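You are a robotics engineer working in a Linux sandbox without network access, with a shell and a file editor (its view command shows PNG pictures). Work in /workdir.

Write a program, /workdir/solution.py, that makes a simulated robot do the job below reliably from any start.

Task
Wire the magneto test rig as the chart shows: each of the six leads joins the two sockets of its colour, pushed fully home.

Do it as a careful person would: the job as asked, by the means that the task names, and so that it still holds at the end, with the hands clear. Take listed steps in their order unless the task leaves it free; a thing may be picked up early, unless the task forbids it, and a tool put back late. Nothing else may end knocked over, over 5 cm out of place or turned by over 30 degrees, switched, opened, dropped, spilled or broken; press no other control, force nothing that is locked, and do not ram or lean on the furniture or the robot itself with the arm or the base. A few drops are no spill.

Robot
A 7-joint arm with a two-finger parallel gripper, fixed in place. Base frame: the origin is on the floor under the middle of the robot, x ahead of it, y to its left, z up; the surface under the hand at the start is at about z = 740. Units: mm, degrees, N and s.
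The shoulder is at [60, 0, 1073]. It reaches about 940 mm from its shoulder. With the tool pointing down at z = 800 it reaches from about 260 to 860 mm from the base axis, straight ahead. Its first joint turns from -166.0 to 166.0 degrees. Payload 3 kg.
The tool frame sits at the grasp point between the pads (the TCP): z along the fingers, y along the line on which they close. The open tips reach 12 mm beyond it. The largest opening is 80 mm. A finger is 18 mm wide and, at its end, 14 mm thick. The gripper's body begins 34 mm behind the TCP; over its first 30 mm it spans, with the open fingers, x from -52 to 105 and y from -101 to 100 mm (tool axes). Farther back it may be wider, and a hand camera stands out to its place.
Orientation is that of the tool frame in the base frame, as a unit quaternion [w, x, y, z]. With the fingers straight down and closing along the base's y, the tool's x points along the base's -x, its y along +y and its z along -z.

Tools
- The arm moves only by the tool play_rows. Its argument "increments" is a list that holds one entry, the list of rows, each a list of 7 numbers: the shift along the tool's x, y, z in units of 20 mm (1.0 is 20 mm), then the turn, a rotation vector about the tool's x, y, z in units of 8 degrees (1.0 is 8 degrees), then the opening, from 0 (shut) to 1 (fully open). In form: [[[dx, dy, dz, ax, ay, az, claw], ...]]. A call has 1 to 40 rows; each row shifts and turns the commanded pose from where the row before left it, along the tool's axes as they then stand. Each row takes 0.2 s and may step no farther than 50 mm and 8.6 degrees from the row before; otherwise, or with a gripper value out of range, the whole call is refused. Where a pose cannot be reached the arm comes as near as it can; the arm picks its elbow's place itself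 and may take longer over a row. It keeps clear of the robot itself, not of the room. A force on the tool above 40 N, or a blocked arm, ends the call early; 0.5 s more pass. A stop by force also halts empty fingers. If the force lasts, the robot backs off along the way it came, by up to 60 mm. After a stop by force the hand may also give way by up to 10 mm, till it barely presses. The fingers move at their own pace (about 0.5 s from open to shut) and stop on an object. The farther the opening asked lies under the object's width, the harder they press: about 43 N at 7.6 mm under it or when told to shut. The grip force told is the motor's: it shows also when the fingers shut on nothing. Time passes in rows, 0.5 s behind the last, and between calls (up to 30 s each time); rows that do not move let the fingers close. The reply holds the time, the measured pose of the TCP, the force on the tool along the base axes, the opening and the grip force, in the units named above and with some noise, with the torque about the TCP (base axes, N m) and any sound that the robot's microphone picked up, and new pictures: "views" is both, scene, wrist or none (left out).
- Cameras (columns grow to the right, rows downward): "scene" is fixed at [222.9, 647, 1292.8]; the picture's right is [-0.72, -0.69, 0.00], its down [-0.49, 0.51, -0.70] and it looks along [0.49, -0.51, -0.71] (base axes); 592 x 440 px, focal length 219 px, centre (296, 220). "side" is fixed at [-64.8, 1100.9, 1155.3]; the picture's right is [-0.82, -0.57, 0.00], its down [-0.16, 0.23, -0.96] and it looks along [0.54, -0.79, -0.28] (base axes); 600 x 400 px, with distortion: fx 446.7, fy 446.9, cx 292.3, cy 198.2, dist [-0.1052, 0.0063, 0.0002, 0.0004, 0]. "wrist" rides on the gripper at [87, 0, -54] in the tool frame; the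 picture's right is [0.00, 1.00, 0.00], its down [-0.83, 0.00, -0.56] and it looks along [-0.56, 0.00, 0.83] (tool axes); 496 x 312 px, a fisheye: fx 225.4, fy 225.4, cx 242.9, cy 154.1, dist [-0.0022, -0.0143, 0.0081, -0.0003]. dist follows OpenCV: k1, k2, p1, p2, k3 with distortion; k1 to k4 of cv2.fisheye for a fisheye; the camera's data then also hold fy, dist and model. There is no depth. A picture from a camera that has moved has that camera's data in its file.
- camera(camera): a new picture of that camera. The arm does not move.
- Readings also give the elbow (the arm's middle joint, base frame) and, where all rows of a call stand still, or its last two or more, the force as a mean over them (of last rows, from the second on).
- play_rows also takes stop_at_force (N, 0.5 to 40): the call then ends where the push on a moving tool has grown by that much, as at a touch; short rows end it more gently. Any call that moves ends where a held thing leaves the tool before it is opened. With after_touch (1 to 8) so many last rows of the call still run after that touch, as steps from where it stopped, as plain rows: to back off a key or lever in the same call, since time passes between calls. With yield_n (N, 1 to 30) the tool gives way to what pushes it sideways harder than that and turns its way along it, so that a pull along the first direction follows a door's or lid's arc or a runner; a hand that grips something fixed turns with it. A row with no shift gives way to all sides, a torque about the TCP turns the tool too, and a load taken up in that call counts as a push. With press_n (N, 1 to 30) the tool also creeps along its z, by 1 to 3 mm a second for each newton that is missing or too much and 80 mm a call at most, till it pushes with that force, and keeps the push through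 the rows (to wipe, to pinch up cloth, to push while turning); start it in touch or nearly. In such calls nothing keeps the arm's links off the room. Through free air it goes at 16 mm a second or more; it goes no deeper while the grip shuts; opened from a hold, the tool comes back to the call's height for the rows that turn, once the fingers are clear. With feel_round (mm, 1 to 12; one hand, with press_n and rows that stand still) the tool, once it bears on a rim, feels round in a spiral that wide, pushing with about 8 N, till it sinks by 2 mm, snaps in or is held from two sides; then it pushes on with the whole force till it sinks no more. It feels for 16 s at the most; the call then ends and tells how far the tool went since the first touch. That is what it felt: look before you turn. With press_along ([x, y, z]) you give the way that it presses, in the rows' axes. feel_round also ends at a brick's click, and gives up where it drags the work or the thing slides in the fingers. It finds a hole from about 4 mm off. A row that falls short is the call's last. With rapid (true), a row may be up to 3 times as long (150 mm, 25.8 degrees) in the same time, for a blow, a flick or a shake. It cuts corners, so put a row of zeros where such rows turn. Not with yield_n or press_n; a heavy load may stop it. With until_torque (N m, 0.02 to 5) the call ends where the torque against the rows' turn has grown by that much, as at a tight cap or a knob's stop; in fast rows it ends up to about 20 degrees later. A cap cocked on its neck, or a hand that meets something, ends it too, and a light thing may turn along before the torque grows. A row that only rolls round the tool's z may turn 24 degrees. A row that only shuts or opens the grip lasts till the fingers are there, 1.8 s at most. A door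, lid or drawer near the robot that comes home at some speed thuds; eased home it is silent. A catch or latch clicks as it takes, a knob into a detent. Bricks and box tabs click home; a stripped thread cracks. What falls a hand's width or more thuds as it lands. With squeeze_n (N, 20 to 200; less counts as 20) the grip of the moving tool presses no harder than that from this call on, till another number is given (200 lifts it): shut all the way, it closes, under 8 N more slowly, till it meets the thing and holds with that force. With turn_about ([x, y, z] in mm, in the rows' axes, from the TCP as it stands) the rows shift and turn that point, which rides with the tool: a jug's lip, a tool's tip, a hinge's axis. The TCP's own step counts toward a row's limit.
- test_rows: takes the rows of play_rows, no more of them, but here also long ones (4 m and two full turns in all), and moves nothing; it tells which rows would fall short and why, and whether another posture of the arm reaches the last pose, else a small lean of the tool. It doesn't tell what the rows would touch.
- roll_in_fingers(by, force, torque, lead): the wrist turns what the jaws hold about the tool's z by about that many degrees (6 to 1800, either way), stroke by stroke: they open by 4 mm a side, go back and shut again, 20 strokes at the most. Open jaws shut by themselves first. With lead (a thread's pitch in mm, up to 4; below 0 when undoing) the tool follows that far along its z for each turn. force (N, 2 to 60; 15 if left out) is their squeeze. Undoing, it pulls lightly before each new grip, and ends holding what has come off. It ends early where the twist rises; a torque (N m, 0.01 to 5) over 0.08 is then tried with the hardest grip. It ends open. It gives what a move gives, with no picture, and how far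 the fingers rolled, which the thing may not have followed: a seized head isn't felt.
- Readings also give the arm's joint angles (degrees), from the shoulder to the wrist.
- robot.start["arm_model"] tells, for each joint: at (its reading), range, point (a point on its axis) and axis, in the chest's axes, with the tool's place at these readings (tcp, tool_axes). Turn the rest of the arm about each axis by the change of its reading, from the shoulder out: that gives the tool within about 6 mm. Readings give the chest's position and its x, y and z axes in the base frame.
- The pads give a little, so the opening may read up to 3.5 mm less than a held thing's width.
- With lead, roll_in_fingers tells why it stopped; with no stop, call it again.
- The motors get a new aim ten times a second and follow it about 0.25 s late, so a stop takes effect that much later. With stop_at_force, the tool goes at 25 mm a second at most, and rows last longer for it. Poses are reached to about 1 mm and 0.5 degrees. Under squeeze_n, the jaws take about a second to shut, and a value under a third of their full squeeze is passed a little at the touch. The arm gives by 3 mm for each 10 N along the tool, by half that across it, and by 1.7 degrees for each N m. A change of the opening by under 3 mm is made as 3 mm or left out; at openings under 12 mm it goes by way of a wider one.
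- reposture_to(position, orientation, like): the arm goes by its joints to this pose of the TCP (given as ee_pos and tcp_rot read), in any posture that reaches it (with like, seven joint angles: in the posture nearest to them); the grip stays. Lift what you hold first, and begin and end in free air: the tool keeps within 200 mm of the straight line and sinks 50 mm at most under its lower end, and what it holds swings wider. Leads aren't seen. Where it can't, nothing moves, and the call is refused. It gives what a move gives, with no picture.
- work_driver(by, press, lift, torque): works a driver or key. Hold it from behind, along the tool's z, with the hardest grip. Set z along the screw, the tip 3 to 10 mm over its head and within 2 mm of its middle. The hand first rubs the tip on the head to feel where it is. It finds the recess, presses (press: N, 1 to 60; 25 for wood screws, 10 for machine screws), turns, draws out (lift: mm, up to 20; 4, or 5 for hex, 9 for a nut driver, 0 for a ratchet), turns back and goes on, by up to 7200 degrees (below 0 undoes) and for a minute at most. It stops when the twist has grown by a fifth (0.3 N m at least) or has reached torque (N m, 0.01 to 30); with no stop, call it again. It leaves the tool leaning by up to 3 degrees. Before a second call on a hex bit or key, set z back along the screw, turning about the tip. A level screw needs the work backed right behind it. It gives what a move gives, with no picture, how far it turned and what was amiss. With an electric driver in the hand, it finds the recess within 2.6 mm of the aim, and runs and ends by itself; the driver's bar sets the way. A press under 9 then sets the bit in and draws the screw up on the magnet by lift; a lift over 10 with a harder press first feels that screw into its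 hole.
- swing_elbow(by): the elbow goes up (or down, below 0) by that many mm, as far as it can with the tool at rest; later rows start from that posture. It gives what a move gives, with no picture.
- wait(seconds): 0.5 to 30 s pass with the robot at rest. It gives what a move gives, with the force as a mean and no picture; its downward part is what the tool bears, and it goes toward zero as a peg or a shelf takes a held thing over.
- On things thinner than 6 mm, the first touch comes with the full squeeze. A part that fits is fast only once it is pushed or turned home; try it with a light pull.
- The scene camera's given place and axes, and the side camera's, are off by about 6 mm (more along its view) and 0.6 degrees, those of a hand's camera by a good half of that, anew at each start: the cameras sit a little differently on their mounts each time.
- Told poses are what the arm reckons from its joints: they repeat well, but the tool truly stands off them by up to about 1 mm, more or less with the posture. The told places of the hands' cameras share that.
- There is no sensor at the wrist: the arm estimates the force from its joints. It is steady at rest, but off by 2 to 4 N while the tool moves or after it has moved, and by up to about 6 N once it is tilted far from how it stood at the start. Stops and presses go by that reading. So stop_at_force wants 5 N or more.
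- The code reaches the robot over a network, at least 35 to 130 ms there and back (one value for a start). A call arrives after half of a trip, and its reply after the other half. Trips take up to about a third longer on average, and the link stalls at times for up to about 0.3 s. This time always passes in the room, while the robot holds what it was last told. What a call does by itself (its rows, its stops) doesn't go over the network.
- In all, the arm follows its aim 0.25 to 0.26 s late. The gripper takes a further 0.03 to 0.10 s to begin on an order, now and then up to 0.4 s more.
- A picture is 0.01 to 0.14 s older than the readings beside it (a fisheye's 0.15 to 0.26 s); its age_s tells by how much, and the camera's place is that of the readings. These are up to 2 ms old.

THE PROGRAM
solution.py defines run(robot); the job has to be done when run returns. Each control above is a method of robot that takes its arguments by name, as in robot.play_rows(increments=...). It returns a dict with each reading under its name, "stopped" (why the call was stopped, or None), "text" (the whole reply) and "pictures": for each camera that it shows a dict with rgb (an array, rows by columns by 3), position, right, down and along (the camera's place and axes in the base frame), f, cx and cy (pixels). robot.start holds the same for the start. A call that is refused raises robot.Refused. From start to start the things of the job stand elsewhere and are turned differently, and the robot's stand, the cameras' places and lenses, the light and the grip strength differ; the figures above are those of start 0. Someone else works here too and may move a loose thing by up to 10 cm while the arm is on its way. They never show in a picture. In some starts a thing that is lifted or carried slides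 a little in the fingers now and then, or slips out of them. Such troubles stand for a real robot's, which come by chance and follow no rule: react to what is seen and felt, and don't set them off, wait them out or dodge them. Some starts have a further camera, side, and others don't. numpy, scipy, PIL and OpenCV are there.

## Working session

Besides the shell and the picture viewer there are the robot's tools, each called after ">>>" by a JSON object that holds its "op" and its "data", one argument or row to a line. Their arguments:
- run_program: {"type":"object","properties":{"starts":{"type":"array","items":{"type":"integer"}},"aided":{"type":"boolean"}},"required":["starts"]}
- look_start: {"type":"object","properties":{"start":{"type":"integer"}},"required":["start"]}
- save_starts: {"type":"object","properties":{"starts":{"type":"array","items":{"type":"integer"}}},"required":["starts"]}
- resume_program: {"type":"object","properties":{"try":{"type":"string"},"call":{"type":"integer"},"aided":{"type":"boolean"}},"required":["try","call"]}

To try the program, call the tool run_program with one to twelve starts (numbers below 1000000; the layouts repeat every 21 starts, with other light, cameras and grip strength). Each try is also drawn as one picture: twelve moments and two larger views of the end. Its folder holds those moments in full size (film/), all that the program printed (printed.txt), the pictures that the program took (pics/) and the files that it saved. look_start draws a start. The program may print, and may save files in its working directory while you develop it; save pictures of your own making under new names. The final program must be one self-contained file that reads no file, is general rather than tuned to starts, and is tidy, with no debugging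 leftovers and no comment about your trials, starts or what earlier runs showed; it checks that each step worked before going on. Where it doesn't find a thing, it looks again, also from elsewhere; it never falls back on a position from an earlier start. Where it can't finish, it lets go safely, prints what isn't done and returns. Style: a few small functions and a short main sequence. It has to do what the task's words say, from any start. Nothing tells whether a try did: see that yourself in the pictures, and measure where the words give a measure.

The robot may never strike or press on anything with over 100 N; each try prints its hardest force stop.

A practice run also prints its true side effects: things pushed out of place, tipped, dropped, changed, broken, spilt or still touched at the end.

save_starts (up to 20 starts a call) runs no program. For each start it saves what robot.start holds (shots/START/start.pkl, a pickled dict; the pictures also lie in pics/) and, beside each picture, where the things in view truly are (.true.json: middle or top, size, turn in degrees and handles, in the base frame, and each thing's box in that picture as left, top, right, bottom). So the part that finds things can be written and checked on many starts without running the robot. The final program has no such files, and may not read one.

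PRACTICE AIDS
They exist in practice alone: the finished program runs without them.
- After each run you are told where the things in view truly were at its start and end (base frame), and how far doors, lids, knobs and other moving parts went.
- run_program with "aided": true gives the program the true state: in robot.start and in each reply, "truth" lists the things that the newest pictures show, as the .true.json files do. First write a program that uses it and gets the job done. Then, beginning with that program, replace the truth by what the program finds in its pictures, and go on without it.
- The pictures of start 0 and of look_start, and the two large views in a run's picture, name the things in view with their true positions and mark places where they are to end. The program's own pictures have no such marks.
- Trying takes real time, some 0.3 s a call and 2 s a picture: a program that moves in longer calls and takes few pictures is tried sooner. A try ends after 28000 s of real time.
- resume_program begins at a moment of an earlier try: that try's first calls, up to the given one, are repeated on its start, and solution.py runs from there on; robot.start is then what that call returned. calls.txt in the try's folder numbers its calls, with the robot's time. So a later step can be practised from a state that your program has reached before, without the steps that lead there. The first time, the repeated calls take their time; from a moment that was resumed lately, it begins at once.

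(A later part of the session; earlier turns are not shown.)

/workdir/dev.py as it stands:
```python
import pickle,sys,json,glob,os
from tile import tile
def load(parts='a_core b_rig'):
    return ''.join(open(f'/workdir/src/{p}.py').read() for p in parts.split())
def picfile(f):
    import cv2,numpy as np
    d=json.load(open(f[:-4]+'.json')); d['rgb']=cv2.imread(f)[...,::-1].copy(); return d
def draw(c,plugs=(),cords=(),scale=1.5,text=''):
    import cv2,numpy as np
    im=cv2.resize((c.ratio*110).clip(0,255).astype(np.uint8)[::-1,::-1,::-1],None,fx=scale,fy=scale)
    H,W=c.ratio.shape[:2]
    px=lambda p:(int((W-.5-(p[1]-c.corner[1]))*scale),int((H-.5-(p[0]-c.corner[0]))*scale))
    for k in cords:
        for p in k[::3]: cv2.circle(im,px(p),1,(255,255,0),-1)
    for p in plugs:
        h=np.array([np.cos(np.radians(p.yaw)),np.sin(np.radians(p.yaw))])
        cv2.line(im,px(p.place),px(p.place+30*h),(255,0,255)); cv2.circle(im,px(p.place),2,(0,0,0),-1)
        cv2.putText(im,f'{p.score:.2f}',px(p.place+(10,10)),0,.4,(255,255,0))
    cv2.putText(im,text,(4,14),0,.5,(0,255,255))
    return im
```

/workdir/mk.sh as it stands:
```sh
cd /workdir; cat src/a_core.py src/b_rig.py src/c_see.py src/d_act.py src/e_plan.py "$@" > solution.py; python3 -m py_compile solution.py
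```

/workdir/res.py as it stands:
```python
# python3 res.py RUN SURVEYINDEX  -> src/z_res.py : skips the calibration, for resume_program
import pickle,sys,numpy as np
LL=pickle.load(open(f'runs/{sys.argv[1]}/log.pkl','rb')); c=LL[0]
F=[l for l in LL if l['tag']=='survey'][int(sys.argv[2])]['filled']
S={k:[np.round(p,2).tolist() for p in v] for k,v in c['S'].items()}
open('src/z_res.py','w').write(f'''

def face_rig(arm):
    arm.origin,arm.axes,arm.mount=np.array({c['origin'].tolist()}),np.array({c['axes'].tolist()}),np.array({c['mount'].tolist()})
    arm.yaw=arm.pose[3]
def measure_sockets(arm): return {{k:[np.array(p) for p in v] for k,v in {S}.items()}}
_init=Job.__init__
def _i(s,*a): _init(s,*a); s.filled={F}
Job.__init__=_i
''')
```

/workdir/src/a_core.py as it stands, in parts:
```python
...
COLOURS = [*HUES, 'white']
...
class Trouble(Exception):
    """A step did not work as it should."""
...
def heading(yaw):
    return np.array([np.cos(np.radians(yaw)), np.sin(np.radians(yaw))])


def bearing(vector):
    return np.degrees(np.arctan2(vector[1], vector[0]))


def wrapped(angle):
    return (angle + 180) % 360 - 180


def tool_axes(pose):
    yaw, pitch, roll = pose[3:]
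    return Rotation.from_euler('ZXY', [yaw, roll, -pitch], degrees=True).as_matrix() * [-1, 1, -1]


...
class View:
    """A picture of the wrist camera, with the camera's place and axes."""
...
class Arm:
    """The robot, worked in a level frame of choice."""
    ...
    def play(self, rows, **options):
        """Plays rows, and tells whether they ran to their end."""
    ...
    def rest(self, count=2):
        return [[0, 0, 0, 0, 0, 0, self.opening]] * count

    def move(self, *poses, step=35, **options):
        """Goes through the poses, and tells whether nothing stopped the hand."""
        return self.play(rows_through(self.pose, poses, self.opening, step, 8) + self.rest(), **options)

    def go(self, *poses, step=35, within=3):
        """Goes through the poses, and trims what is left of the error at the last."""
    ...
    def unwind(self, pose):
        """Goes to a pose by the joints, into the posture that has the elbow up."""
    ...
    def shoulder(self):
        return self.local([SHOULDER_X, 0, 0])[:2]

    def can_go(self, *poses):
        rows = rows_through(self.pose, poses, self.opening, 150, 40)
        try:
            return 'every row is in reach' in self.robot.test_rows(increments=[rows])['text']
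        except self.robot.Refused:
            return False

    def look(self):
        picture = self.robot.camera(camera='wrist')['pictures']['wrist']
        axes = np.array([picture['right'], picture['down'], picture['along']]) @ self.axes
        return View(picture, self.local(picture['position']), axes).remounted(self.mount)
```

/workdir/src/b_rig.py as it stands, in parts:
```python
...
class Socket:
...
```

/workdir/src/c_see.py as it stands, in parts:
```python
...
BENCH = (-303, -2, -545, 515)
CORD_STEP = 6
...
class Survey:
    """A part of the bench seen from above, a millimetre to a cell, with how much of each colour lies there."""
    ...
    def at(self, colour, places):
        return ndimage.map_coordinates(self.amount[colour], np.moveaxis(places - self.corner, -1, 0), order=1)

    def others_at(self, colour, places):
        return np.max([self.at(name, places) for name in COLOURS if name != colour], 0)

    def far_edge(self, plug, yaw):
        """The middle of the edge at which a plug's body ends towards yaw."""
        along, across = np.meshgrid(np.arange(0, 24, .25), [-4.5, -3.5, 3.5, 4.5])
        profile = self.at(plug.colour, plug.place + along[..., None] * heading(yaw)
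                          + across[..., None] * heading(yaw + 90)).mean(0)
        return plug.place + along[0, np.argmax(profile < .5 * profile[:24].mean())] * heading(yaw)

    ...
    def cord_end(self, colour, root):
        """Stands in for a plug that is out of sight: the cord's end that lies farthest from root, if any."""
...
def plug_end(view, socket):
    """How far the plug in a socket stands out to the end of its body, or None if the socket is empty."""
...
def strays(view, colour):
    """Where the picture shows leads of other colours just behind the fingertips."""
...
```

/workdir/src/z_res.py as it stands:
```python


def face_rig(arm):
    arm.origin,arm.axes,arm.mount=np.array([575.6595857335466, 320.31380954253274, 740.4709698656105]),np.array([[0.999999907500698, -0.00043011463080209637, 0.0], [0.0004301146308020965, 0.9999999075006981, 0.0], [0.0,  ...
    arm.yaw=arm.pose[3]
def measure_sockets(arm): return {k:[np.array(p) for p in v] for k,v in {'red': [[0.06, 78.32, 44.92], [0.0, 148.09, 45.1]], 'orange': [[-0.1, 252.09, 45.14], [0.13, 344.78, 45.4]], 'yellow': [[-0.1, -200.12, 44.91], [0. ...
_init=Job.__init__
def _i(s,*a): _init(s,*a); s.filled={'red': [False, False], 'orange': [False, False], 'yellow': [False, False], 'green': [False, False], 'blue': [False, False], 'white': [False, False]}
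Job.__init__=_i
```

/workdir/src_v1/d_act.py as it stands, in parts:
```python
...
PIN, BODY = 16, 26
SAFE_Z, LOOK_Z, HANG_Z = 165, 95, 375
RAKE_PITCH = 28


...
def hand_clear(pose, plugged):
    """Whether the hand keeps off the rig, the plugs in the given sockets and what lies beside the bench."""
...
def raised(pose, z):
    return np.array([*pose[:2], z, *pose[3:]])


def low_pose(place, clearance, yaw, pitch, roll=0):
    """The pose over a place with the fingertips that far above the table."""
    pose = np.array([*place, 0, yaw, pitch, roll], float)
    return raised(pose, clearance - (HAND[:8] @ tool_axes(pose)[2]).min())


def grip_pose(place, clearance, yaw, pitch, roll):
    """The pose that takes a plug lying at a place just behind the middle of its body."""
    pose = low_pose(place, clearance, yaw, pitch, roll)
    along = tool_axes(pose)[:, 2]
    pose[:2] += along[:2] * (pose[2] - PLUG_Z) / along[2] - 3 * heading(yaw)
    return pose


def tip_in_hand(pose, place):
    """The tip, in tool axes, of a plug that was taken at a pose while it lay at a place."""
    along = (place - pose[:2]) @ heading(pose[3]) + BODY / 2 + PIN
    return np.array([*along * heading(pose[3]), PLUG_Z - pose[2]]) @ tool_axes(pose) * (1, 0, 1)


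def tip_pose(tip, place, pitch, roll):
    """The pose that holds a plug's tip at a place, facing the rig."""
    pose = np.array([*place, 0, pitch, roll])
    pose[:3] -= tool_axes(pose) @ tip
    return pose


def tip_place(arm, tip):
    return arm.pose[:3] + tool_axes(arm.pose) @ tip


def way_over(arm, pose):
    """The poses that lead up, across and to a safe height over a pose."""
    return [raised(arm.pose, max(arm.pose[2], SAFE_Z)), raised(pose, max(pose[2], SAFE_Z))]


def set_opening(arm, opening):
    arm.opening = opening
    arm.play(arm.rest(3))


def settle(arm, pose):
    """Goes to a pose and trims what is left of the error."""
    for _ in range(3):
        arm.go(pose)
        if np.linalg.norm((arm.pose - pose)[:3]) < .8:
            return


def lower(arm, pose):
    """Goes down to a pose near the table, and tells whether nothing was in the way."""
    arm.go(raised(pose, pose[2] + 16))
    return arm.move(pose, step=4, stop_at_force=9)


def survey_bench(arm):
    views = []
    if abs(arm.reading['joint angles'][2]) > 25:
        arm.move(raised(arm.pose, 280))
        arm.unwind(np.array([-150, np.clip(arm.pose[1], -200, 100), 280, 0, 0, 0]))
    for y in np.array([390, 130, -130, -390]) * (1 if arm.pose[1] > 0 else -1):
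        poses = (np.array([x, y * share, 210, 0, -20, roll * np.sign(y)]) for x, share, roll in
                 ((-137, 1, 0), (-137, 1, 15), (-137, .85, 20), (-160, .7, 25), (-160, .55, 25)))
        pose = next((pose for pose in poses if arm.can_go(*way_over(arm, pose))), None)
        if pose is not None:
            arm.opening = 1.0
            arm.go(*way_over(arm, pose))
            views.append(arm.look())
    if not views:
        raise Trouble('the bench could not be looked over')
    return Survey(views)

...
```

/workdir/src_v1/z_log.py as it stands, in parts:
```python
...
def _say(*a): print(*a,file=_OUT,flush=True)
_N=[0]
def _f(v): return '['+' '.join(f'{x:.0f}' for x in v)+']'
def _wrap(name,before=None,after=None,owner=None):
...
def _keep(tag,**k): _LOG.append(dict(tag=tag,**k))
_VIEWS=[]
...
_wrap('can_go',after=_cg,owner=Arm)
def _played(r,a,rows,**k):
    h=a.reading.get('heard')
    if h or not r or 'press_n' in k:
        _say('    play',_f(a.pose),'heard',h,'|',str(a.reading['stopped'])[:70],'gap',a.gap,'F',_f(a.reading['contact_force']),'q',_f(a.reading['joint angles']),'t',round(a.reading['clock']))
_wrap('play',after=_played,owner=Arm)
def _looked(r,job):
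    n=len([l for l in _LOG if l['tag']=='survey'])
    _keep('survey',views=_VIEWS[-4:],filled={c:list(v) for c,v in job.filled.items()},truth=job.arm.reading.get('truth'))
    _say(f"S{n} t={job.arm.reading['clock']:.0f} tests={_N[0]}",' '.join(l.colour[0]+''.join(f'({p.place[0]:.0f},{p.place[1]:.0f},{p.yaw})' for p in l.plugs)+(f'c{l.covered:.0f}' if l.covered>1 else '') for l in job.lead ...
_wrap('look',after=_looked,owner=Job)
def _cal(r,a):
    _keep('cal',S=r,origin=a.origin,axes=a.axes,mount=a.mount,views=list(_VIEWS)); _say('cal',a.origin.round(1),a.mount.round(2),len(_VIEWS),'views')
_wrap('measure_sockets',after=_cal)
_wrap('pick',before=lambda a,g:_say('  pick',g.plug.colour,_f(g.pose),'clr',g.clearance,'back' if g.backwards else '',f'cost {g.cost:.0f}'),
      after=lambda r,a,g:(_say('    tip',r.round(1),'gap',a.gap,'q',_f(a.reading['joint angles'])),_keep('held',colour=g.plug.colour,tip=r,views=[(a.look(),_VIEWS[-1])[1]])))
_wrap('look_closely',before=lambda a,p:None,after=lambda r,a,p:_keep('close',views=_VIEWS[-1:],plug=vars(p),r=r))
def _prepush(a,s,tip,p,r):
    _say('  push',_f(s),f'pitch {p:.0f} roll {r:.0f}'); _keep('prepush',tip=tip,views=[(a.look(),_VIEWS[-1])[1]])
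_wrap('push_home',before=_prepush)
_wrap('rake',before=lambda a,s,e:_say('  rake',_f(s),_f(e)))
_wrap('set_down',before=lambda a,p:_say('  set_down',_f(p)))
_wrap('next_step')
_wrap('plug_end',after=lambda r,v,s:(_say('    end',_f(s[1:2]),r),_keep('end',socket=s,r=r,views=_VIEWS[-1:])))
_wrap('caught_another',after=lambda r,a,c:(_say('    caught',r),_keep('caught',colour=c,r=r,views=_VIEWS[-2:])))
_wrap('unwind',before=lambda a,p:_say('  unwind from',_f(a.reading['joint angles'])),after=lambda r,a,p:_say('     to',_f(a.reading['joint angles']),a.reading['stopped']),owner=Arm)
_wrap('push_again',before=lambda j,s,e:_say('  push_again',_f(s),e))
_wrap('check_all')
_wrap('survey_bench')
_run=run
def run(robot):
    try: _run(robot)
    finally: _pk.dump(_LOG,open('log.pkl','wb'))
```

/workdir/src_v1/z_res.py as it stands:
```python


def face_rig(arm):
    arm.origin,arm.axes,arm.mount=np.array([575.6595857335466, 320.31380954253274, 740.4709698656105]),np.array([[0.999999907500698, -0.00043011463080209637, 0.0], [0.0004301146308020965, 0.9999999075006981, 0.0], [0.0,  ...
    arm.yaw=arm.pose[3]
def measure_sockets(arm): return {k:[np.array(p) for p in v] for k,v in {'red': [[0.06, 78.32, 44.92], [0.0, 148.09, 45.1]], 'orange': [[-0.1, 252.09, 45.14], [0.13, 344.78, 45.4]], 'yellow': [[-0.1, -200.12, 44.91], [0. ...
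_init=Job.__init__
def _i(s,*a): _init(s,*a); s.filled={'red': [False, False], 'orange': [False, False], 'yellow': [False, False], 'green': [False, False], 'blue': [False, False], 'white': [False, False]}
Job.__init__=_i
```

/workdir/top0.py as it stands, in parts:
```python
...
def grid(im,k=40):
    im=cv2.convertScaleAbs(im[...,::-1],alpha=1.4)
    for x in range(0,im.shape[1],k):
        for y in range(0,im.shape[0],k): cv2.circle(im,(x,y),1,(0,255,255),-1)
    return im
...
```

View /workdir/v/a.png

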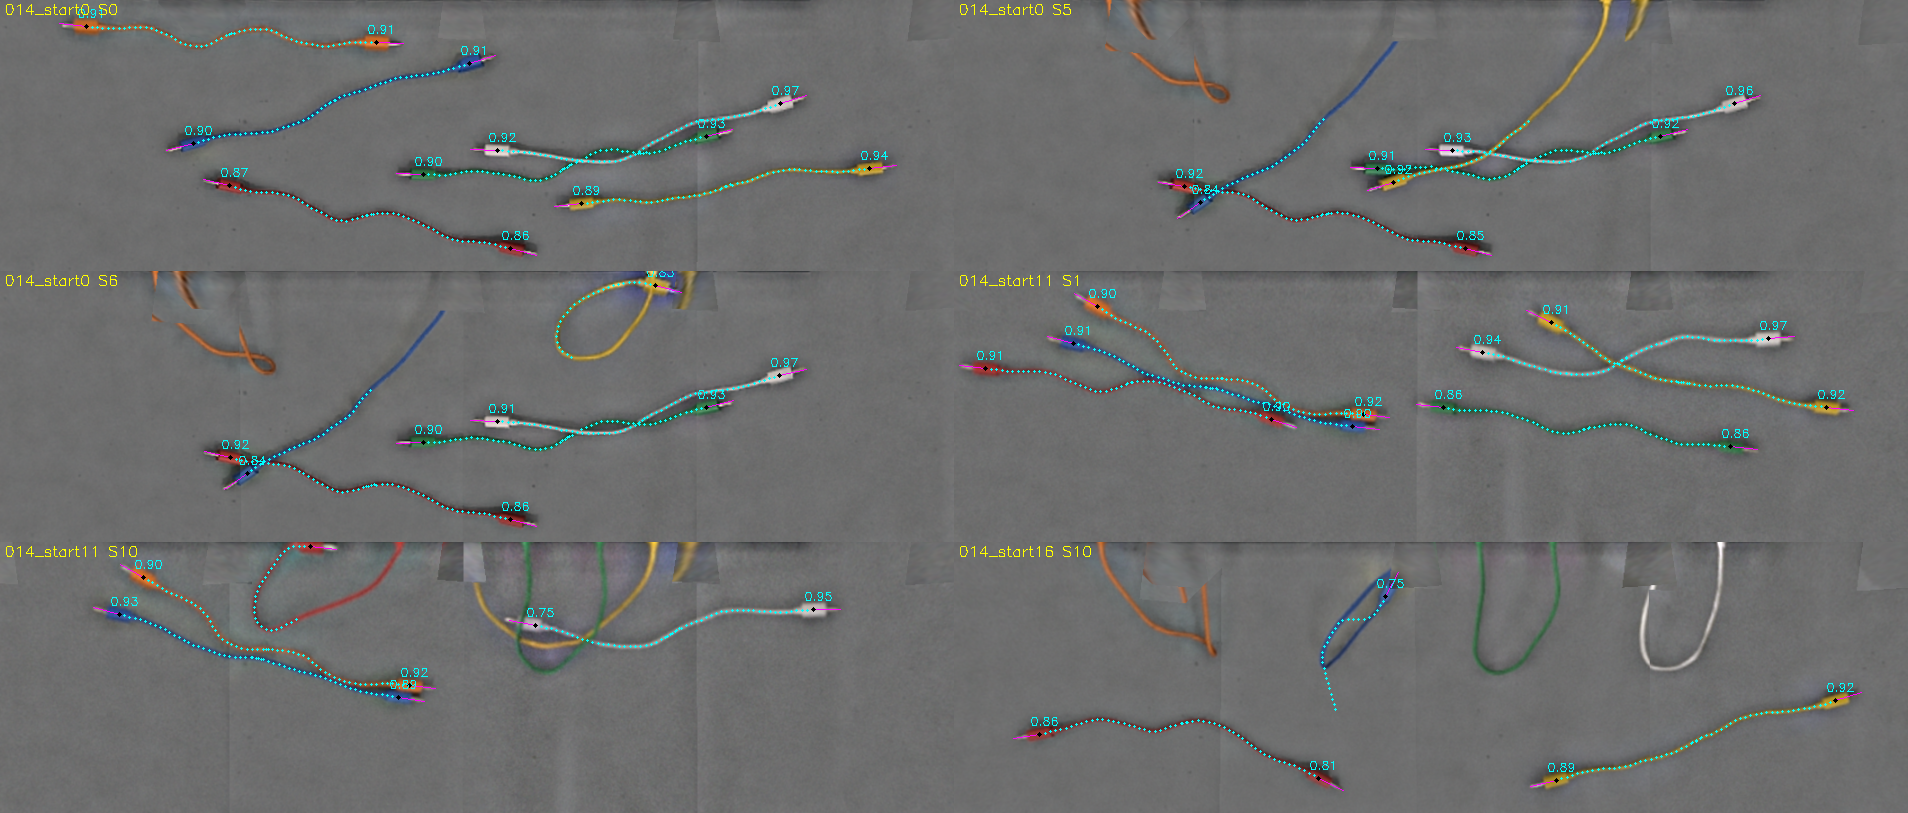

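```bash
cd /workdir && python3 - <<'EOF'
s=open('src/d_act.py').read()
head=s[:s.index('def way_over')]
head=head.replace("RAKE_PITCH = 28\n",'''RAKE_PITCH, AJAR = 28, .3


@dataclass(eq=False)
class Grip:
    """A way to take a plug, by its body or by its cord offset behind it. Its pin then points to facing."""
    plug: Plug
    pose: np.ndarray
    facing: float
    offset: float
    clearance: float
    cluttered: bool
    cost: float
''')
body='''def way_over(arm, pose):
    """The poses that lead up, across and to a safe height over a pose."""
    return [raised(arm.pose, max(arm.pose[2], SAFE_Z)), raised(pose, max(pose[2], SAFE_Z))]


def set_opening(arm, opening):
    arm.opening = opening
    arm.play(arm.rest(3))


def holds(arm):
    return arm.opening == 0 and arm.gap > 1


def release(arm):
    set_opening(arm, AJAR)
    arm.move(raised(arm.pose, max(arm.pose[2], 110)))


def lower(arm, pose):
    """Goes down to a pose near the table, and tells whether nothing was in the way."""
    arm.go(raised(pose, pose[2] + 16), within=1.5)
    arm.move(pose, step=3, stop_at_force=9)
    return arm.pose[2] < pose[2] + 3


def withdraw(arm):
    """Takes the empty hand up and away from the rig, into an easy posture."""
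    pose = raised(arm.pose, 220)
    spoke = pose[:2] - arm.shoulder
    pose[:2] = arm.shoulder + spoke * np.clip(np.linalg.norm(spoke), 350, 640) / np.linalg.norm(spoke)
    arm.opening = 1.0
    arm.move(raised(arm.pose, max(arm.pose[2], 120)), pose)
    if abs(arm.reading['joint angles'][2]) > 40:
        arm.unwind(np.array([-140, np.clip(pose[1], -100, 150), 240, 0, 0, 0]))


def survey_bench(arm, shift):
    views = []
    withdraw(arm)
    for y in np.linspace(400, -400, 6) * (1 if arm.pose[1] > 0 else -1) + shift:
        poses = (np.array([x, y * share, 210, 0, -20, roll * np.sign(y)]) for x, share, roll in
                 ((-137, 1, 0), (-137, 1, 15), (-137, .85, 20), (-160, .7, 25), (-160, .55, 25)))
        pose = next((pose for pose in poses if arm.can_go(pose)), None)
        if pose is not None:
            arm.go(pose, within=6)
            views.append(arm.look())
    if not views:
        raise Trouble('the bench could not be looked over')
    withdraw(arm)
    return Survey(views)


def survey_round(view, place):
    x, y = place.astype(int)
    return Survey([view], (max(x - 60, BENCH[0]), min(x + 60, BENCH[1]), y - 60, y + 60))


def aim_at_plug(arm, grip):
    """Looks closely at a plug. Returns the pose that takes it and the place of its body."""
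    view, plug = arm.look(), grip.plug
    survey = survey_round(view, plug.place)
    for seen in survey.plugs(plug.colour):
        turn = wrapped(2 * (seen.yaw - plug.yaw)) / 2
        if np.linalg.norm(seen.place - plug.place) < 15 and abs(turn) < 25:
            yaw = arm.yaw + wrapped(2 * (seen.yaw - arm.yaw)) / 2
            edge = survey.far_edge(seen, yaw)
            edge += (view.place[:2] - edge) @ heading(yaw) * heading(yaw) * 6 / view.place[2]
            place = edge - BODY / 2 * heading(yaw)
            return grip_pose(place, grip.clearance, grip.pose[3] + np.clip(turn, -5, 5), *grip.pose[4:]), place
    raise Trouble(f'the {plug.colour} plug is no longer where it was')


def aim_at_cord(arm, grip):
    """Looks closely at a cord. Returns the pose that takes it and the place where it does."""
    along, across = np.meshgrid(np.arange(-8, 9, 2), np.arange(-22, 23))
    places = grip.pose[:2] + along[..., None] * heading(grip.pose[3]) + across[..., None] * heading(grip.pose[3] + 90)
    amount = survey_round(arm.look(), grip.pose[:2]).at(grip.plug.colour, places).mean(1)
    if amount.max() < .25:
        raise Trouble(f'the {grip.plug.colour} cord is no longer where it was')
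    place = places[(amount * (60 - np.abs(across[:, 0]))).argmax()].mean(0)
    return np.array([*place, *grip.pose[2:]]), place


def caught_another(arm, colour):
    """Lifts the held plug, and tells whether a lead of another colour moves along with it."""
    pose, masks = arm.pose, []
    for shift, z in ((0, 60), (20, 100)):
        arm.go(raised(pose, z) - (shift, 0, 0, 0, 0, 0), step=20)
        masks.append(strays(arm.look(), colour))
    return ndimage.binary_erosion(masks[0] & masks[1], iterations=2).sum() > 25


def pick(arm, grip):
    """Takes hold of a lead. For a plug's body, returns the place of the plug's tip in tool axes."""
    aim, least, most = (aim_at_cord, 1, 5) if grip.offset else (aim_at_plug, 9.5, 12.5)
    arm.go(*way_over(arm, grip.pose), raised(grip.pose, LOOK_Z))
    pose, place = aim(arm, grip)
    arm.opening = AJAR
    if not lower(arm, pose):
        raise Trouble(f'something lies beside the {grip.plug.colour} lead')
    set_opening(arm, 0.0)
    if not least < arm.gap < most:
        release(arm)
        raise Trouble(f'the {grip.plug.colour} lead was not gripped well')
    pose = arm.pose
    if grip.cluttered and not grip.offset and caught_another(arm, grip.plug.colour):
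        set_down(arm, pose)
        raise Trouble(f'another lead came up with the {grip.plug.colour} plug')
    return tip_in_hand(pose, place)


def set_down(arm, pose):
    """Puts what the hand holds on the table and lets go."""
    lower(arm, raised(pose, pose[2] + 1.5))
    release(arm)


def push(arm, aim, tip, pitch, roll, force):
    """Pushes the held plug straight on till it meets a force, and tells whether it snapped home."""
    arm.move(tip_pose(tip, aim + (PIN + 17, 0, 0), pitch, roll), step=2.5, stop_at_force=force)
    snapped = 'snap' in str(arm.reading.get('heard'))
    if not arm.reading['stopped']:
        arm.move(arm.pose - (8, 0, 0, 0, 0, 0), step=4)
    return snapped


def feel_for_hole(arm, aim, tip, pitch, roll):
    """Feels round with the held plug. Returns the place on the rig's face where that leads its tip."""
    arm.go(tip_pose(tip, aim - (6, 0, 0), pitch, roll), step=4)
    arm.play(arm.rest(3), press_n=20, feel_round=9, press_along=tool_axes(arm.pose)[0].tolist())
    return np.array([aim[0], *tip_place(arm, tip)[1:]])


def push_home(arm, socket, tip, pitch, roll):
    """Pushes the held plug into a socket and lets go. If it will not go home, draws it back."""
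    aim = socket.place
    arm.go(tip_pose(tip, aim - (7, 0, 0), pitch, roll), within=.8)
    for force in (30, 38, 38, 38):
        snapped = push(arm, aim, tip, pitch, roll, force)
        depth = tip_place(arm, tip)[0] - aim[0]
        if snapped or depth > PIN + 3 or not holds(arm):
            break
        if depth < 5:
            aim = feel_for_hole(arm, aim, tip, pitch, roll)
    if not snapped and abs(depth - PIN) > 3:
        arm.move(arm.pose - (40, 0, 0, 0, 0, 0), step=5)
        raise Trouble(f'the {socket.colour} plug did not go home')
    socket.filled = True
    release(arm)


def look_at_socket(arm, socket):
    """A view from behind of the plug in a socket."""
    y = socket.place[1]
    side = np.sign(y - arm.shoulder[1])
    poses = (np.array([-55, y - side * back, 130, 0, 10, side * roll])
             for back, roll in ((0, 0), (25, 10), (50, 20), (80, 25)))
    pose = next((pose for pose in poses if arm.can_go(pose)), None)
    if pose is None:
        raise Trouble(f'a {socket.colour} socket could not be looked at')
    arm.opening = 1.0
    arm.go(pose)
    return arm.look()


def rake(arm, start, end):
    """Draws a cord away from the rig with the shut fingers."""
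    arm.opening = 0.0
    arm.go(*way_over(arm, start))
    if not lower(arm, start):
        raise Trouble('something lies behind the cord')
    arm.go(raised(end, arm.pose[2] + bool(arm.reading['stopped'])), step=10)
    arm.go(arm.pose + (10, 0, 12, 0, 0, 0), raised(end, SAFE_Z))


def let_go(arm):
    """Puts down what the hand holds, away from the rig, and lifts the hand."""
    if holds(arm):
        pose = arm.pose
        pose[0] = np.clip(pose[0], -220, -100)
        arm.move(raised(pose, max(pose[2], 70)), raised(pose, 40), step=20)
        arm.move(low_pose(pose[:2], 3, *pose[3:]), step=3, stop_at_force=9)
    release(arm)


'''
open('src/d_act.py','w').write(head+body)
EOF
cat > src/e_plan.py <<'EOF'
# ---------------------------------------------------------------- choosing what to do

LEAD_SPAN, CORD_REACH = 310, 285


@dataclass(eq=False)
class Lead:
    """A lead that is not yet wired: its loose plugs, its empty sockets, and where it leaves a filled one."""
    colour: str
    plugs: list
    sockets: list
    anchor: np.ndarray


@dataclass(eq=False)
class Step:
    """Something to do: the poses that the hand goes down to, its whole path, and the action itself."""
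    cost: float
    stops: list
    path: list
    act: callable


class Job:
    """The sockets, what the last survey showed, and how often each kind of step has been tried."""

    def __init__(self, arm, sockets):
        self.arm, self.sockets = arm, sockets
        self.survey, self.leads = None, []
        self.tries = Counter()
        self.chance = np.random.default_rng(0)

    def plugged(self):
        return [socket.place for socket in self.sockets if socket.filled]

    def pair(self, colour):
        return [socket for socket in self.sockets if socket.colour == colour]

    def other_plugs(self, colour):
        return [plug for lead in self.leads if lead.colour != colour for plug in lead.plugs]


def push_again(job, socket, end):
    """Takes hold of a plug that stands out too far from its socket, and pushes it in."""
    arm, others = job.arm, [place for place in job.plugged() if place is not socket.place]
    for roll, pitch in itertools.product(socket_rolls(arm, socket), (10, 20)):
        tip = tip_in_hand(grip_pose(np.zeros(2), 1.5, 0, pitch, 0), np.zeros(2))
        pose, home = (tip_pose(tip, socket.place + (x, 0, 0), pitch, roll) for x in (BODY + PIN - min(end, 38), PIN))
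        if hand_clear(home, others) and arm.can_go(*way_over(arm, pose), pose, home + (8, 0, 0, 0, 0, 0)):
            arm.opening = AJAR
            arm.go(*way_over(arm, pose))
            if lower(arm, pose):
                set_opening(arm, 0.0)
            if holds(arm):
                push(arm, socket.place, tip, pitch, roll, 38)
            release(arm)
            return


def check_socket(job, socket):
    """Looks whether a socket holds its plug, and sees that the plug is fully home."""
    for tries_left in (2, 1, 0):
        end = plug_end(look_at_socket(job.arm, socket), socket.place)
        socket.filled = end is not None
        socket.home = socket.filled and end < BODY + 2.5
        if socket.home or not socket.filled or not tries_left:
            return
        push_again(job, socket, end)


def miscounted(job, colour):
    """Whether the plugs of a colour on the bench do not match its empty sockets."""
    plugs, empty = job.survey.plugs(colour), sum(not socket.filled for socket in job.pair(colour))
    return not sum(plug.score > .78 and plug.place[0] < -35 for plug in plugs) <= empty <= len(plugs)


def take_stock(job):
    """Finds the leads that are not yet wired, looking again where plugs are missing or left over."""
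    job.survey, job.leads = survey_bench(job.arm, 0), []
    doubtful = [socket for socket in job.sockets if miscounted(job, socket.colour)]
    for socket in doubtful:
        check_socket(job, socket)
    if doubtful:
        job.survey = survey_bench(job.arm, job.chance.choice([-60, 60]))
    for colour in COLOURS:
        empty = [socket for socket in job.pair(colour) if not socket.filled]
        anchor = next((socket.place - (38, 0, 0) for socket in job.pair(colour) if socket.filled), None)
        if empty:
            root = np.array([-150, 0]) if anchor is None else anchor
            plugs = job.survey.plugs(colour)[:len(empty)] or job.survey.cord_end(colour, root)
            for plug in plugs:
                plug.cord = job.survey.cord(plug)
            job.leads.append(Lead(colour, plugs, empty, anchor))


def strain(arm, place, yaw):
    """Grows as a pose nears the limits of the arm's reach and of its wrist."""
    spoke = place[:2] - arm.shoulder
    radius, turn = np.linalg.norm(spoke), yaw - bearing(spoke)
    return max(0, 320 - radius, radius - 720) / 4 + max(0, -100 - turn, turn - 190) / 2


def clutter(job, colour, spot, radius):
    """Grows with the cords and plugs of other colours that lie round a spot."""
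    around = np.mgrid[-radius:radius + 1:3, -radius:radius + 1:3].reshape(2, -1).T
    share = np.average(job.survey.others_at(colour, spot + around), weights=(1.01 * radius - np.hypot(*around.T)).clip(0))
    return 200 * share + sum(max(0, radius + 25 - np.linalg.norm(plug.place - spot)) / 2
                             for plug in job.other_plugs(colour))


def under_fingers(job, plug, place, yaw):
    """How much of cords, and of other plugs, lies where the fingers come down and close."""
    along, across = (grid.ravel() for grid in np.mgrid[-13:10:2, -27:28:2])
    places = place + np.outer(along, heading(yaw)) + np.outer(across, heading(yaw + 90))
    cords = np.maximum(job.survey.others_at(plug.colour, places), job.survey.at(plug.colour, places) * (abs(across) > 10))
    plugs = sum(((np.abs((places - other.place) @ heading(other.yaw) - 2) < 22)
                 & (np.abs((places - other.place) @ heading(other.yaw + 90)) < 6)).sum()
                for lead in job.leads for other in lead.plugs if other is not plug)
    return (cords > .35).sum(), plugs


def hand_poses(arm, place, facing, clearance, plugged):
    """The poses, as (cost, pose), in which the hand can take something that lies along facing."""
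    for yaw, pitch in itertools.product(facing + 180 * np.arange(-2, 4), (10, 0, 20, 28, -15)):
        effort = strain(arm, place, yaw)
        for roll in (0, -5 * np.sign(heading(yaw)[1])) if effort < 40 else ():
            pose = grip_pose(place, clearance, yaw, pitch, roll)
            if all(hand_clear(raised(pose, z), plugged) for z in (pose[2], LOOK_Z)):
                shallowness = max(0, clearance + abs(pitch) / 6 + abs(roll) / 3 - 5)
                yield effort + abs(pitch - 10) / 4 + 8 * shallowness, pose
                break


def plug_grips(job, lead):
    """The ways to take one of a lead's plugs by its body, the best first."""
    found = []
    for plug, skew in itertools.product(lead.plugs, (0, 13, -13)):
        cords, plugs = under_fingers(job, plug, plug.place, plug.yaw + skew)
        clearance = 1.5 if cords < 3 else 4.5
        if plug.score and plugs < 3:
            found += [Grip(plug, pose, plug.yaw + skew, 0, clearance, cords > 0, cost + abs(skew) / 2 + min(cords, 30))
                      for cost, pose in hand_poses(job.arm, plug.place, plug.yaw + skew, clearance, job.plugged())]
    return sorted((grip for grip in found if grip.cost < 75), key=lambda grip: grip.cost)


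def cord_grips(job, lead):
    """The ways to take a lead by its cord near one of its plugs, the best first."""
    found = []
    for plug, index in itertools.product(lead.plugs, range(7, 26, 2)):
        place, facing = plug.cord[index], bearing(plug.cord[index - 2] - plug.cord[index + 2])
        cords, plugs = under_fingers(job, plug, place, facing)
        if job.survey.at(lead.colour, plug.cord[index - 1:index + 2]).min() > .3 and not plugs:
            found += [Grip(plug, pose, facing, index * CORD_STEP, .3, cords > 0, cost + 3 * cords + index)
                      for cost, pose in sorted(hand_poses(job.arm, place, facing, .3, job.plugged()),
                                               key=lambda pair: pair[0])[:3]]
    return sorted(found, key=lambda grip: grip.cost)


def socket_rolls(arm, socket):
    """The leans of the hand that may be needed to reach a socket."""
    spoke = socket.place[:2] - arm.shoulder
    return np.sign(spoke[1]) * np.array([0, 6, 12, 16, 20] if np.linalg.norm(spoke) > 740 else [0])


def slants(job, lead, socket):
    """The lines along which a loose lead can be laid out before a socket, as (cost, slant), the best first.

    They put the second plug down in the open, best on the side of the second socket.
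    """
    side, found = np.sign(np.mean([own.place[1] for own in lead.sockets]) - socket.place[1]), []
    for slant in (-52, -58, -64, -70, -76, 52, 58, 64, 70, 76):
        spot = socket.place[:2] - 303 * heading(slant - 14 * np.sign(slant))
        found.append((strain(job.arm, spot, 45 + bearing(spot - job.arm.shoulder)) + clutter(job, lead.colour, spot, 50)
                      + abs(abs(slant) - 60) / 3 + 40 * (slant * side > 0) + max(0, abs(spot[1]) - 420), slant))
    return sorted(found)


def carry(lead, grip, goal, slant):
    """The poses that bring a gripped plug over a goal with its cord lifted off the other leads."""
    lifted, arrival = raised(grip.pose, 100), raised(goal, 80)
    if lead.anchor is not None:
        top = (lifted + arrival) / 2
        top[:3] = -115, (top[1] + lead.anchor[1]) / 2, 215
        return [lifted, top, raised(arrival, 110) - (40, 0, 0, 0, 0, 0), arrival]
    middle = np.minimum(np.mean([plug.place for plug in lead.plugs], 0), (-150, 300))
    touch_down = goal[:2] - LEAD_SPAN * heading(slant) + 60 * heading(slant / 2)
    laying = [np.array([*touch_down + run * heading(slant), z, slant / 2, goal[4], 0])
              for run, z in ((0, HANG_Z), (10, 300), (110, 235), (195, 145))]
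    return [lifted, np.array([*middle, HANG_Z, (grip.pose[3] + slant / 2) / 2, goal[4], 0]), *laying, arrival]


def wire(job, grip, way, socket, roll):
    tip = pick(job.arm, grip)
    job.arm.go(*way, step=25)
    push_home(job.arm, socket, tip, grip.pose[4], roll)
    check_socket(job, socket)


def wirings(job, lead):
    """The steps that take one of a lead's plugs to a socket."""
    grips = [grip for grip in plug_grips(job, lead) if abs(wrapped(grip.pose[3] - grip.facing)) < 90 and grip.pose[4] >= 0]
    for socket in lead.sockets:
        lines = slants(job, lead, socket)[:4] if lead.anchor is None else [(0, 0)]
        for grip, roll in itertools.product(grips[:16], socket_rolls(job.arm, socket)):
            tip = tip_in_hand(grip.pose, grip.plug.place)
            goal, home = (tip_pose(tip, socket.place + (x, 0, 0), grip.pose[4], roll) for x in (-15, PIN + 8))
            if hand_clear(home - (8, 0, 0, 0, 0, 0), job.plugged()):
                for cost, slant in lines:
                    way = carry(lead, grip, goal, slant)
                    yield Step(grip.cost + abs(roll) / 2 + cost, [grip.pose, home], [grip.pose, *way, goal, home],
                               functools.partial(wire, job, grip, way, socket, roll))


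def open_spots(job, lead, plug):
    """Where a plug can be laid down, as (cost, spot, the way its pin then points), the best first."""
    ends = [other.place for other in lead.plugs if other is not plug] if lead.anchor is None else [lead.anchor[:2]]
    root, found = ends[0] if ends else plug.cord[-1], []
    for spot in np.mgrid[-240:-149:30, -420:421:30].reshape(2, -1).T:
        span, azimuth = np.linalg.norm(spot - root), bearing(spot - job.arm.shoulder)
        if 160 < span < 330:
            found.append((clutter(job, lead.colour, spot, 36) + 2 * strain(job.arm, spot, azimuth)
                          + np.linalg.norm(spot - plug.place) / 8 + 40 * ((spot - root)[1] * (plug.cord[20] - root)[1] < 0),
                          spot, np.clip(bearing(spot - root), azimuth - 85, azimuth + 170)))
    return sorted(found, key=lambda entry: entry[0])


def shift(arm, grip, way):
    pick(arm, grip)
    arm.go(*way[:-1], step=20)
    set_down(arm, way[-1])


def shiftings(job, lead):
    """The steps that lay one of a lead's plugs down in the open."""
    spots = {plug: open_spots(job, lead, plug) for plug in lead.plugs}
    for grip in plug_grips(job, lead)[:6] + cord_grips(job, lead)[:15]:
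        for cost, spot, facing in spots[grip.plug][:25]:
            goal = np.array([*spot - grip.offset * heading(facing), *grip.pose[2:]])
            goal[3] += wrapped(facing - grip.facing)
            height, lead_in = max(100, grip.offset), max(0, grip.offset - 60) * heading(facing)
            way = [raised(grip.pose, height), raised(goal, height) + (*lead_in, 0, 0, 0, 0), raised(goal, 40), goal]
            slack = lead.anchor is None or all(np.linalg.norm(pose[:3] - lead.anchor) < CORD_REACH - grip.offset
                                               for pose in way[1:])
            if slack and strain(job.arm, goal, goal[3]) < 25 and hand_clear(goal, job.plugged()):
                yield Step(grip.cost + cost, [grip.pose, goal], [grip.pose, *way], functools.partial(shift, job.arm, grip, way))


def rakings(job, lead):
    """The steps that rake a lead out from the rig near one of its plugs."""
    for plug, index in itertools.product(lead.plugs, range(5, 22)):
        x, y = plug.cord[index]
        edge = plug.cord[max(index - 3, 0):index + 4, 0].max()
        start = low_pose((min(edge + 14, -17.5), y), 1.2, 0, RAKE_PITCH)
        end = low_pose((min(x - 60, -160), y), 1.2, 0, RAKE_PITCH)
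        foot = start[:2] + np.mgrid[-5:6:2, -15:16:3].reshape(2, -1).T
        swept = sum(max(0, 55 - np.linalg.norm(other.place - (at, (y + plug.place[1]) / 2)))
                    for other in job.other_plugs(lead.colour) for at in (-60, -100, -140))
        cost = (abs(index * CORD_STEP - 55) / 3 + 4 * max(0, edge + 12 - start[0]) + strain(job.arm, plug.place, 0)
                + sum(job.survey.at(colour, foot).sum() for colour in COLOURS) + swept / 5)
        if x > -170 and hand_clear(start, job.plugged()):
            yield Step(cost / 4, [start, end], [start, end], functools.partial(rake, job.arm, start, end))


def is_penned(job, lead, plugged):
    """Whether a lead lies too near the rig, with plugs in the given sockets, for a good grip."""
    return not any(cost < 25 for plug in lead.plugs
                   for cost, _ in hand_poses(job.arm, plug.place, plug.yaw, 1.5, plugged))


def precedence(job, lead):
    """What each kind of step adds to its cost for a lead.

    A lead is finished once begun. Then come those that the others would pen in, and then the topmost.
    """
    if lead.anchor is not None:
        return {wirings: 0, shiftings: 100, rakings: 600}
    if is_penned(job, lead, job.plugged()):
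        return {rakings: 300, wirings: 380, shiftings: 400}
    if is_penned(job, lead, [socket.place for socket in job.sockets if socket.colour != lead.colour]):
        return {wirings: 380, rakings: 470, shiftings: 500}
    cord = np.concatenate([plug.cord for plug in lead.plugs])
    covered = CORD_STEP * (job.survey.others_at(lead.colour, cord) - job.survey.at(lead.colour, cord)).clip(0).sum()
    return {wirings: 500 + min(2 * covered, 20) - cord[:, 0].mean() / 8, shiftings: 600, rakings: 750}


def next_step(job):
    """Does the cheapest step that is within reach. Steps that were tried in vain grow dearer."""
    arm, steps, out_of_reach = job.arm, [], Counter()
    for lead in (lead for lead in job.leads if lead.plugs):
        for kind, base in precedence(job, lead).items():
            key = lead.colour, len(lead.sockets), kind
            steps += [(base + step.cost + job.tries[key] * job.chance.uniform(70, 90), key, step) for step in kind(job, lead)]
    reachable = functools.cache(lambda pose: arm.can_go(*way_over(arm, np.array(pose)), pose))
    for _, key, step in sorted(steps, key=lambda entry: entry[0]):
        if out_of_reach[key] < 12 and all(reachable(tuple(pose.round())) for pose in step.stops):
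            if arm.can_go(*way_over(arm, step.path[0]), *step.path):
                job.tries[key] += 1
                return step.act()
            out_of_reach[key] += 1
    raise Trouble('no lead can be got at')


def check_all(job):
    """Looks at every socket once more, and tells whether all plugs are home."""
    for socket in sorted(job.sockets, key=lambda socket: socket.place[1] * -np.sign(job.arm.pose[1])):
        check_socket(job, socket)
    return all(socket.home for socket in job.sockets)


def run(robot):
    arm = Arm(robot)
    try:
        face_rig(arm)
        job = Job(arm, measure_sockets(arm))
    except Trouble as trouble:
        print(f'No lead is wired: {trouble}.')
        return
    for _ in range(36):
        try:
            if len(job.plugged()) < len(job.sockets):
                take_stock(job)
                next_step(job)
            elif check_all(job):
                break
        except (Trouble, robot.Refused) as trouble:
            print(f'Trying again: {trouble}.')
            let_go(arm)
    withdraw(arm)
    missing = [colour for colour in COLOURS if not all(socket.home for socket in job.pair(colour))]
    print(f"Not wired: {', '.join(missing)}." if missing else 'All six leads are wired.')
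EOF
python3 - <<'EOF'
s=open('/workdir/src/z_log.py').read()
s=s[:s.index('def _played')]+'''def _played(r,a,rows,**k):
    h=a.reading.get('heard')
    if h or not r or 'press_n' in k:
        st=str(a.reading['stopped']); st='stop' if 'as was ask' in st else 'LIMIT'+st[st.index(' at '):][:8] if 'passed its' in st else st[:40]
        _say('    ',_f(a.pose),h or '','|',st,'gap',a.gap,'F',_f(a.reading['contact_force']))
_wrap('play',after=_played,owner=Arm)
_SV=[]
def _surveyed(r,a,s): _SV[:]=[v for v in _VIEWS[_SV0[0]:]]
_SV0=[0]
_wrap('survey_bench',before=lambda a,s:_SV0.__setitem__(0,len(_VIEWS)),after=_surveyed)
def _looked(r,job):
    n=len([l for l in _LOG if l['tag']=='survey'])
    _keep('survey',views=list(_SV),filled=[s.filled for s in job.sockets],pose=job.arm.pose,clock=job.arm.reading['clock'])
    _say(f"S{n} t={job.arm.reading['clock']:.0f} n={_N[0]}",' '.join(l.colour[0]+''.join(f'({p.place[0]:.0f},{p.place[1]:.0f},{p.yaw:.0f})'+('?' if p.score<.75 else '') for p in l.plugs) for l in job.leads)); _N[0]=0
_wrap('take_stock',after=_looked)
def _cal(r,a):
    _keep('cal',S=[(s.colour,s.place) for s in r],origin=a.origin,axes=a.axes,mount=a.mount,views=list(_VIEWS)); _say('cal',a.origin.round(1),a.mount.round(2),len(_VIEWS),'views')
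_wrap('measure_sockets',after=_cal)
_wrap('pick',before=lambda a,g:_say('  pick',g.plug.colour,_f(g.pose),'clr',g.clearance,f'off {g.offset} cost {g.cost:.0f}'),
      after=lambda r,a,g:_keep('held',colour=g.plug.colour,tip=r,gap=a.gap))
_wrap('aim_at_plug',after=lambda r,a,g:_keep('close',views=_VIEWS[-1:],r=r))
_wrap('aim_at_cord',after=lambda r,a,g:_keep('close',views=_VIEWS[-1:],r=r))
_wrap('wire',before=lambda j,g,w,s,r:_say(f'  wire {s.colour} {s.place[1]:.0f} roll {r}'+(f' slant {2*w[2][3]:.0f}' if len(w)>5 else '')))
_wrap('shift',before=lambda a,g,w:_say('  shift to',_f(w[-1])))
_wrap('push_home')
_wrap('rake',before=lambda a,s,e:_say('  rake',_f(s),_f(e)))
_wrap('next_step')
def _go_fail(*a,**k): pass
_g=Arm.go
def _go(a,*p,**k):
    try: _g(a,*p,**k)
    except Trouble as t:
        _say('  !! go',t,_f(p[-1]),'at',_f(a.pose),'q',_f(a.reading['joint angles'])); t.said=1; raise
Arm.go=_go
_wrap('plug_end',after=lambda r,v,s:(print(f'    end {s[1]:.0f}:',r,file=_OUT,end='\\n' if r is None or r>26.5 else '',flush=True),_keep('end',socket=s,r=r,views=_VIEWS[-1:])))
_wrap('caught_another',after=lambda r,a,c:(r and _say('    caught',r),_keep('caught',colour=c,r=r,views=_VIEWS[-2:])))
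_wrap('unwind',after=lambda r,a,p:(abs(a.reading['joint angles'][2])>40 or a.reading['stopped']) and _say('  unwound to',_f(a.reading['joint angles']),a.reading['stopped']),owner=Arm)
_wrap('push_again',before=lambda j,s,e:_say('  push_again',_f(s.place),e))
_wrap('check_all',after=lambda r,j:_say('\\ncheck_all',r,round(j.arm.reading['clock'])))
_run=run
def run(robot):
    try: _run(robot)
    finally: _pk.dump(_LOG,open('log.pkl','wb'))
'''
s=s.replace("def _go_fail(*a,**k): pass\n","")
open('/workdir/src/z_log.py','w').write(s)
open('/workdir/res.py','w').write('''# python3 res.py RUN SURVEYINDEX  -> src/z_res.py : skips the calibration, for resume_program
import pickle,sys,numpy as np
LL=pickle.load(open(f'runs/{sys.argv[1]}/log.pkl','rb')); c=LL[0]
l=[l for l in LL if l['tag']=='survey'][int(sys.argv[2])]
S=[(k,np.round(p,2).tolist(),f) for (k,p),f in zip(c['S'],l['filled'])]
print('clock',l['clock'])
open('src/z_res.py','w').write(f"""

def face_rig(arm):
    arm.origin,arm.axes,arm.mount=np.array({c['origin'].tolist()}),np.array({c['axes'].tolist()}),np.array({c['mount'].tolist()})
    arm.yaw=arm.pose[3]
def measure_sockets(arm):
    r=[Socket(k,np.array(p),f,f) for k,p,f in {S}]; _cal(r,arm); return r
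""")
''')
EOF
cat > t_plan.py <<'EOF'
# offline: what the planner would do on a logged survey (all poses taken as reachable)
from dev import *
import time
exec(load('a_core b_rig c_see d_act e_plan'))
def setup(d,i,filled=None):
    LL=pickle.load(open(f'runs/{d}/log.pkl','rb')); c=LL[0]; l=[l for l in LL if l['tag']=='survey'][i]
    S=c['S']; F=l['filled']
    if isinstance(S,dict): F=[f for k in S for f in F[k]]; S=[(k,p) for k in S for p in S[k]]
    socks=[Socket(k,p,f or any(abs(p[1]-y)<5 for y in filled or [])) for (k,p),f in zip(S,F)]
    class R: start={'ee_pos':[500,0,1000],'tcp_rot':[0,0,1,0]}
    arm=Arm(R); arm.origin,arm.axes=c['origin'],c['axes']
    job=Job(arm,socks); sv=Survey([View(*v[:3]) for v in l['views']])
    globals()['survey_bench']=lambda a,s:sv; globals()['check_socket']=lambda j,s:print('check',s.colour)
    take_stock(job); return job
f=lambda v:np.round(v).astype(int).tolist()
if __name__=='__main__':
    job=setup(sys.argv[1],int(sys.argv[2]),[float(a) for a in sys.argv[3:]]); t=time.time()
    for lead in job.leads:
        if not lead.plugs: print(lead.colour,'no plugs'); continue
        for kind,base in precedence(job,lead).items():
            st=sorted(kind(job,lead),key=lambda s:s.cost)
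            if base<520 or not os.environ.get('Q'): print(lead.colour,kind.__name__,round(base),len(st),st and (round(st[0].cost),f(st[0].stops[0]),f(st[0].stops[1])))
    print(time.time()-t)
EOF
sh mk.sh src/z_log.py; python3 t_plan.py 014_start0 6 -200 26 252; Q=1 python3 t_plan.py 014_start11 1;  Q=1 python3 t_plan.py 014_start11 10 78 -26
```

```text
red wirings 538 88 (10, [-278, -48, 15, 256, 10, 0], [-10, 78, 54, 0, 10, 0])
red shiftings 600 461 (5, [-280, -58, 15, 76, 10, 0], [-240, -60, 15, 138, 10, 0])
red rakings 750 0 []
yellow wirings 0 0 []
yellow shiftings 100 0 []
yellow rakings 600 10 (3, [-18, -124, 16, 0, 28, 0], [-160, -124, 16, 0, 28, 0])
green wirings 533 104 (1, [-193, 39, 15, 92, 10, 0], [-10, -78, 54, 0, 10, 0])
green shiftings 600 498 (2, [-193, 39, 15, 92, 10, 0], [-180, 30, 15, 95, 10, 0])
green rakings 750 7 (2, [-148, -225, 16, 0, 28, 0], [-228, -225, 16, 0, 28, 0])
blue wirings 0 0 []
blue shiftings 100 102 (22, [-190, 167, 14, 114, 10, 0], [-132, 148, 14, 128, 10, 0])
blue rakings 600 2 (5, [-144, 136, 16, 0, 28, 0], [-230, 136, 16, 0, 28, 0])
white wirings 539 104 (3, [-120, -347, 15, -76, 10, 0], [-10, -345, 54, 0, 10, 0])
white shiftings 600 498 (4, [-120, -347, 15, -76, 10, 0], [-150, -360, 15, -86, 10, 0])
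white rakings 750 17 (0, [-115, -300, 16, 0, 28, 0], [-193, -300, 16, 0, 28, 0])
0.6398923397064209
red wirings 517 88 (17, [-111, 474, 15, 84, 10, 0], [-10, 78, 54, 0, 10, 0])
orange wirings 515 0 []
yellow wirings 515 96 (1, [-154, -450, 15, -96, 10, 0], [-10, -200, 54, 0, 10, 0])
blue wirings 517 0 []
white rakings 300 34 (0, [-63, -336, 16, 0, 28, 0], [-160, -336, 16, 0, 28, 0])
white wirings 380 16 (34, [-97, -80, 18, 67, 20, -5], [-13, -345, 58, 0, 20, 0])
white shiftings 400 470 (21, [-105, -118, 14, 71, 10, 0], [-138, -190, 14, 107, 10, 0])
0.8764963150024414
red wirings 0 0 []
red shiftings 100 58 (38, [-67, 231, 14, -14, 10, 0], [-121, 172, 14, 131, 10, 0])
orange wirings 515 0 []
blue wirings 517 0 []
white rakings 300 34 (0, [-65, -335, 16, 0, 28, 0], [-160, -335, 16, 0, 28, 0])
white wirings 380 8 (68, [-98, -86, 20, 67, 10, -5], [-11, -345, 60, 0, 10, 0])
white shiftings 400 461 (16, [-79, -394, 15, 79, 10, 0], [-150, -390, 15, 80, 10, 0])
0.600916862487793
```

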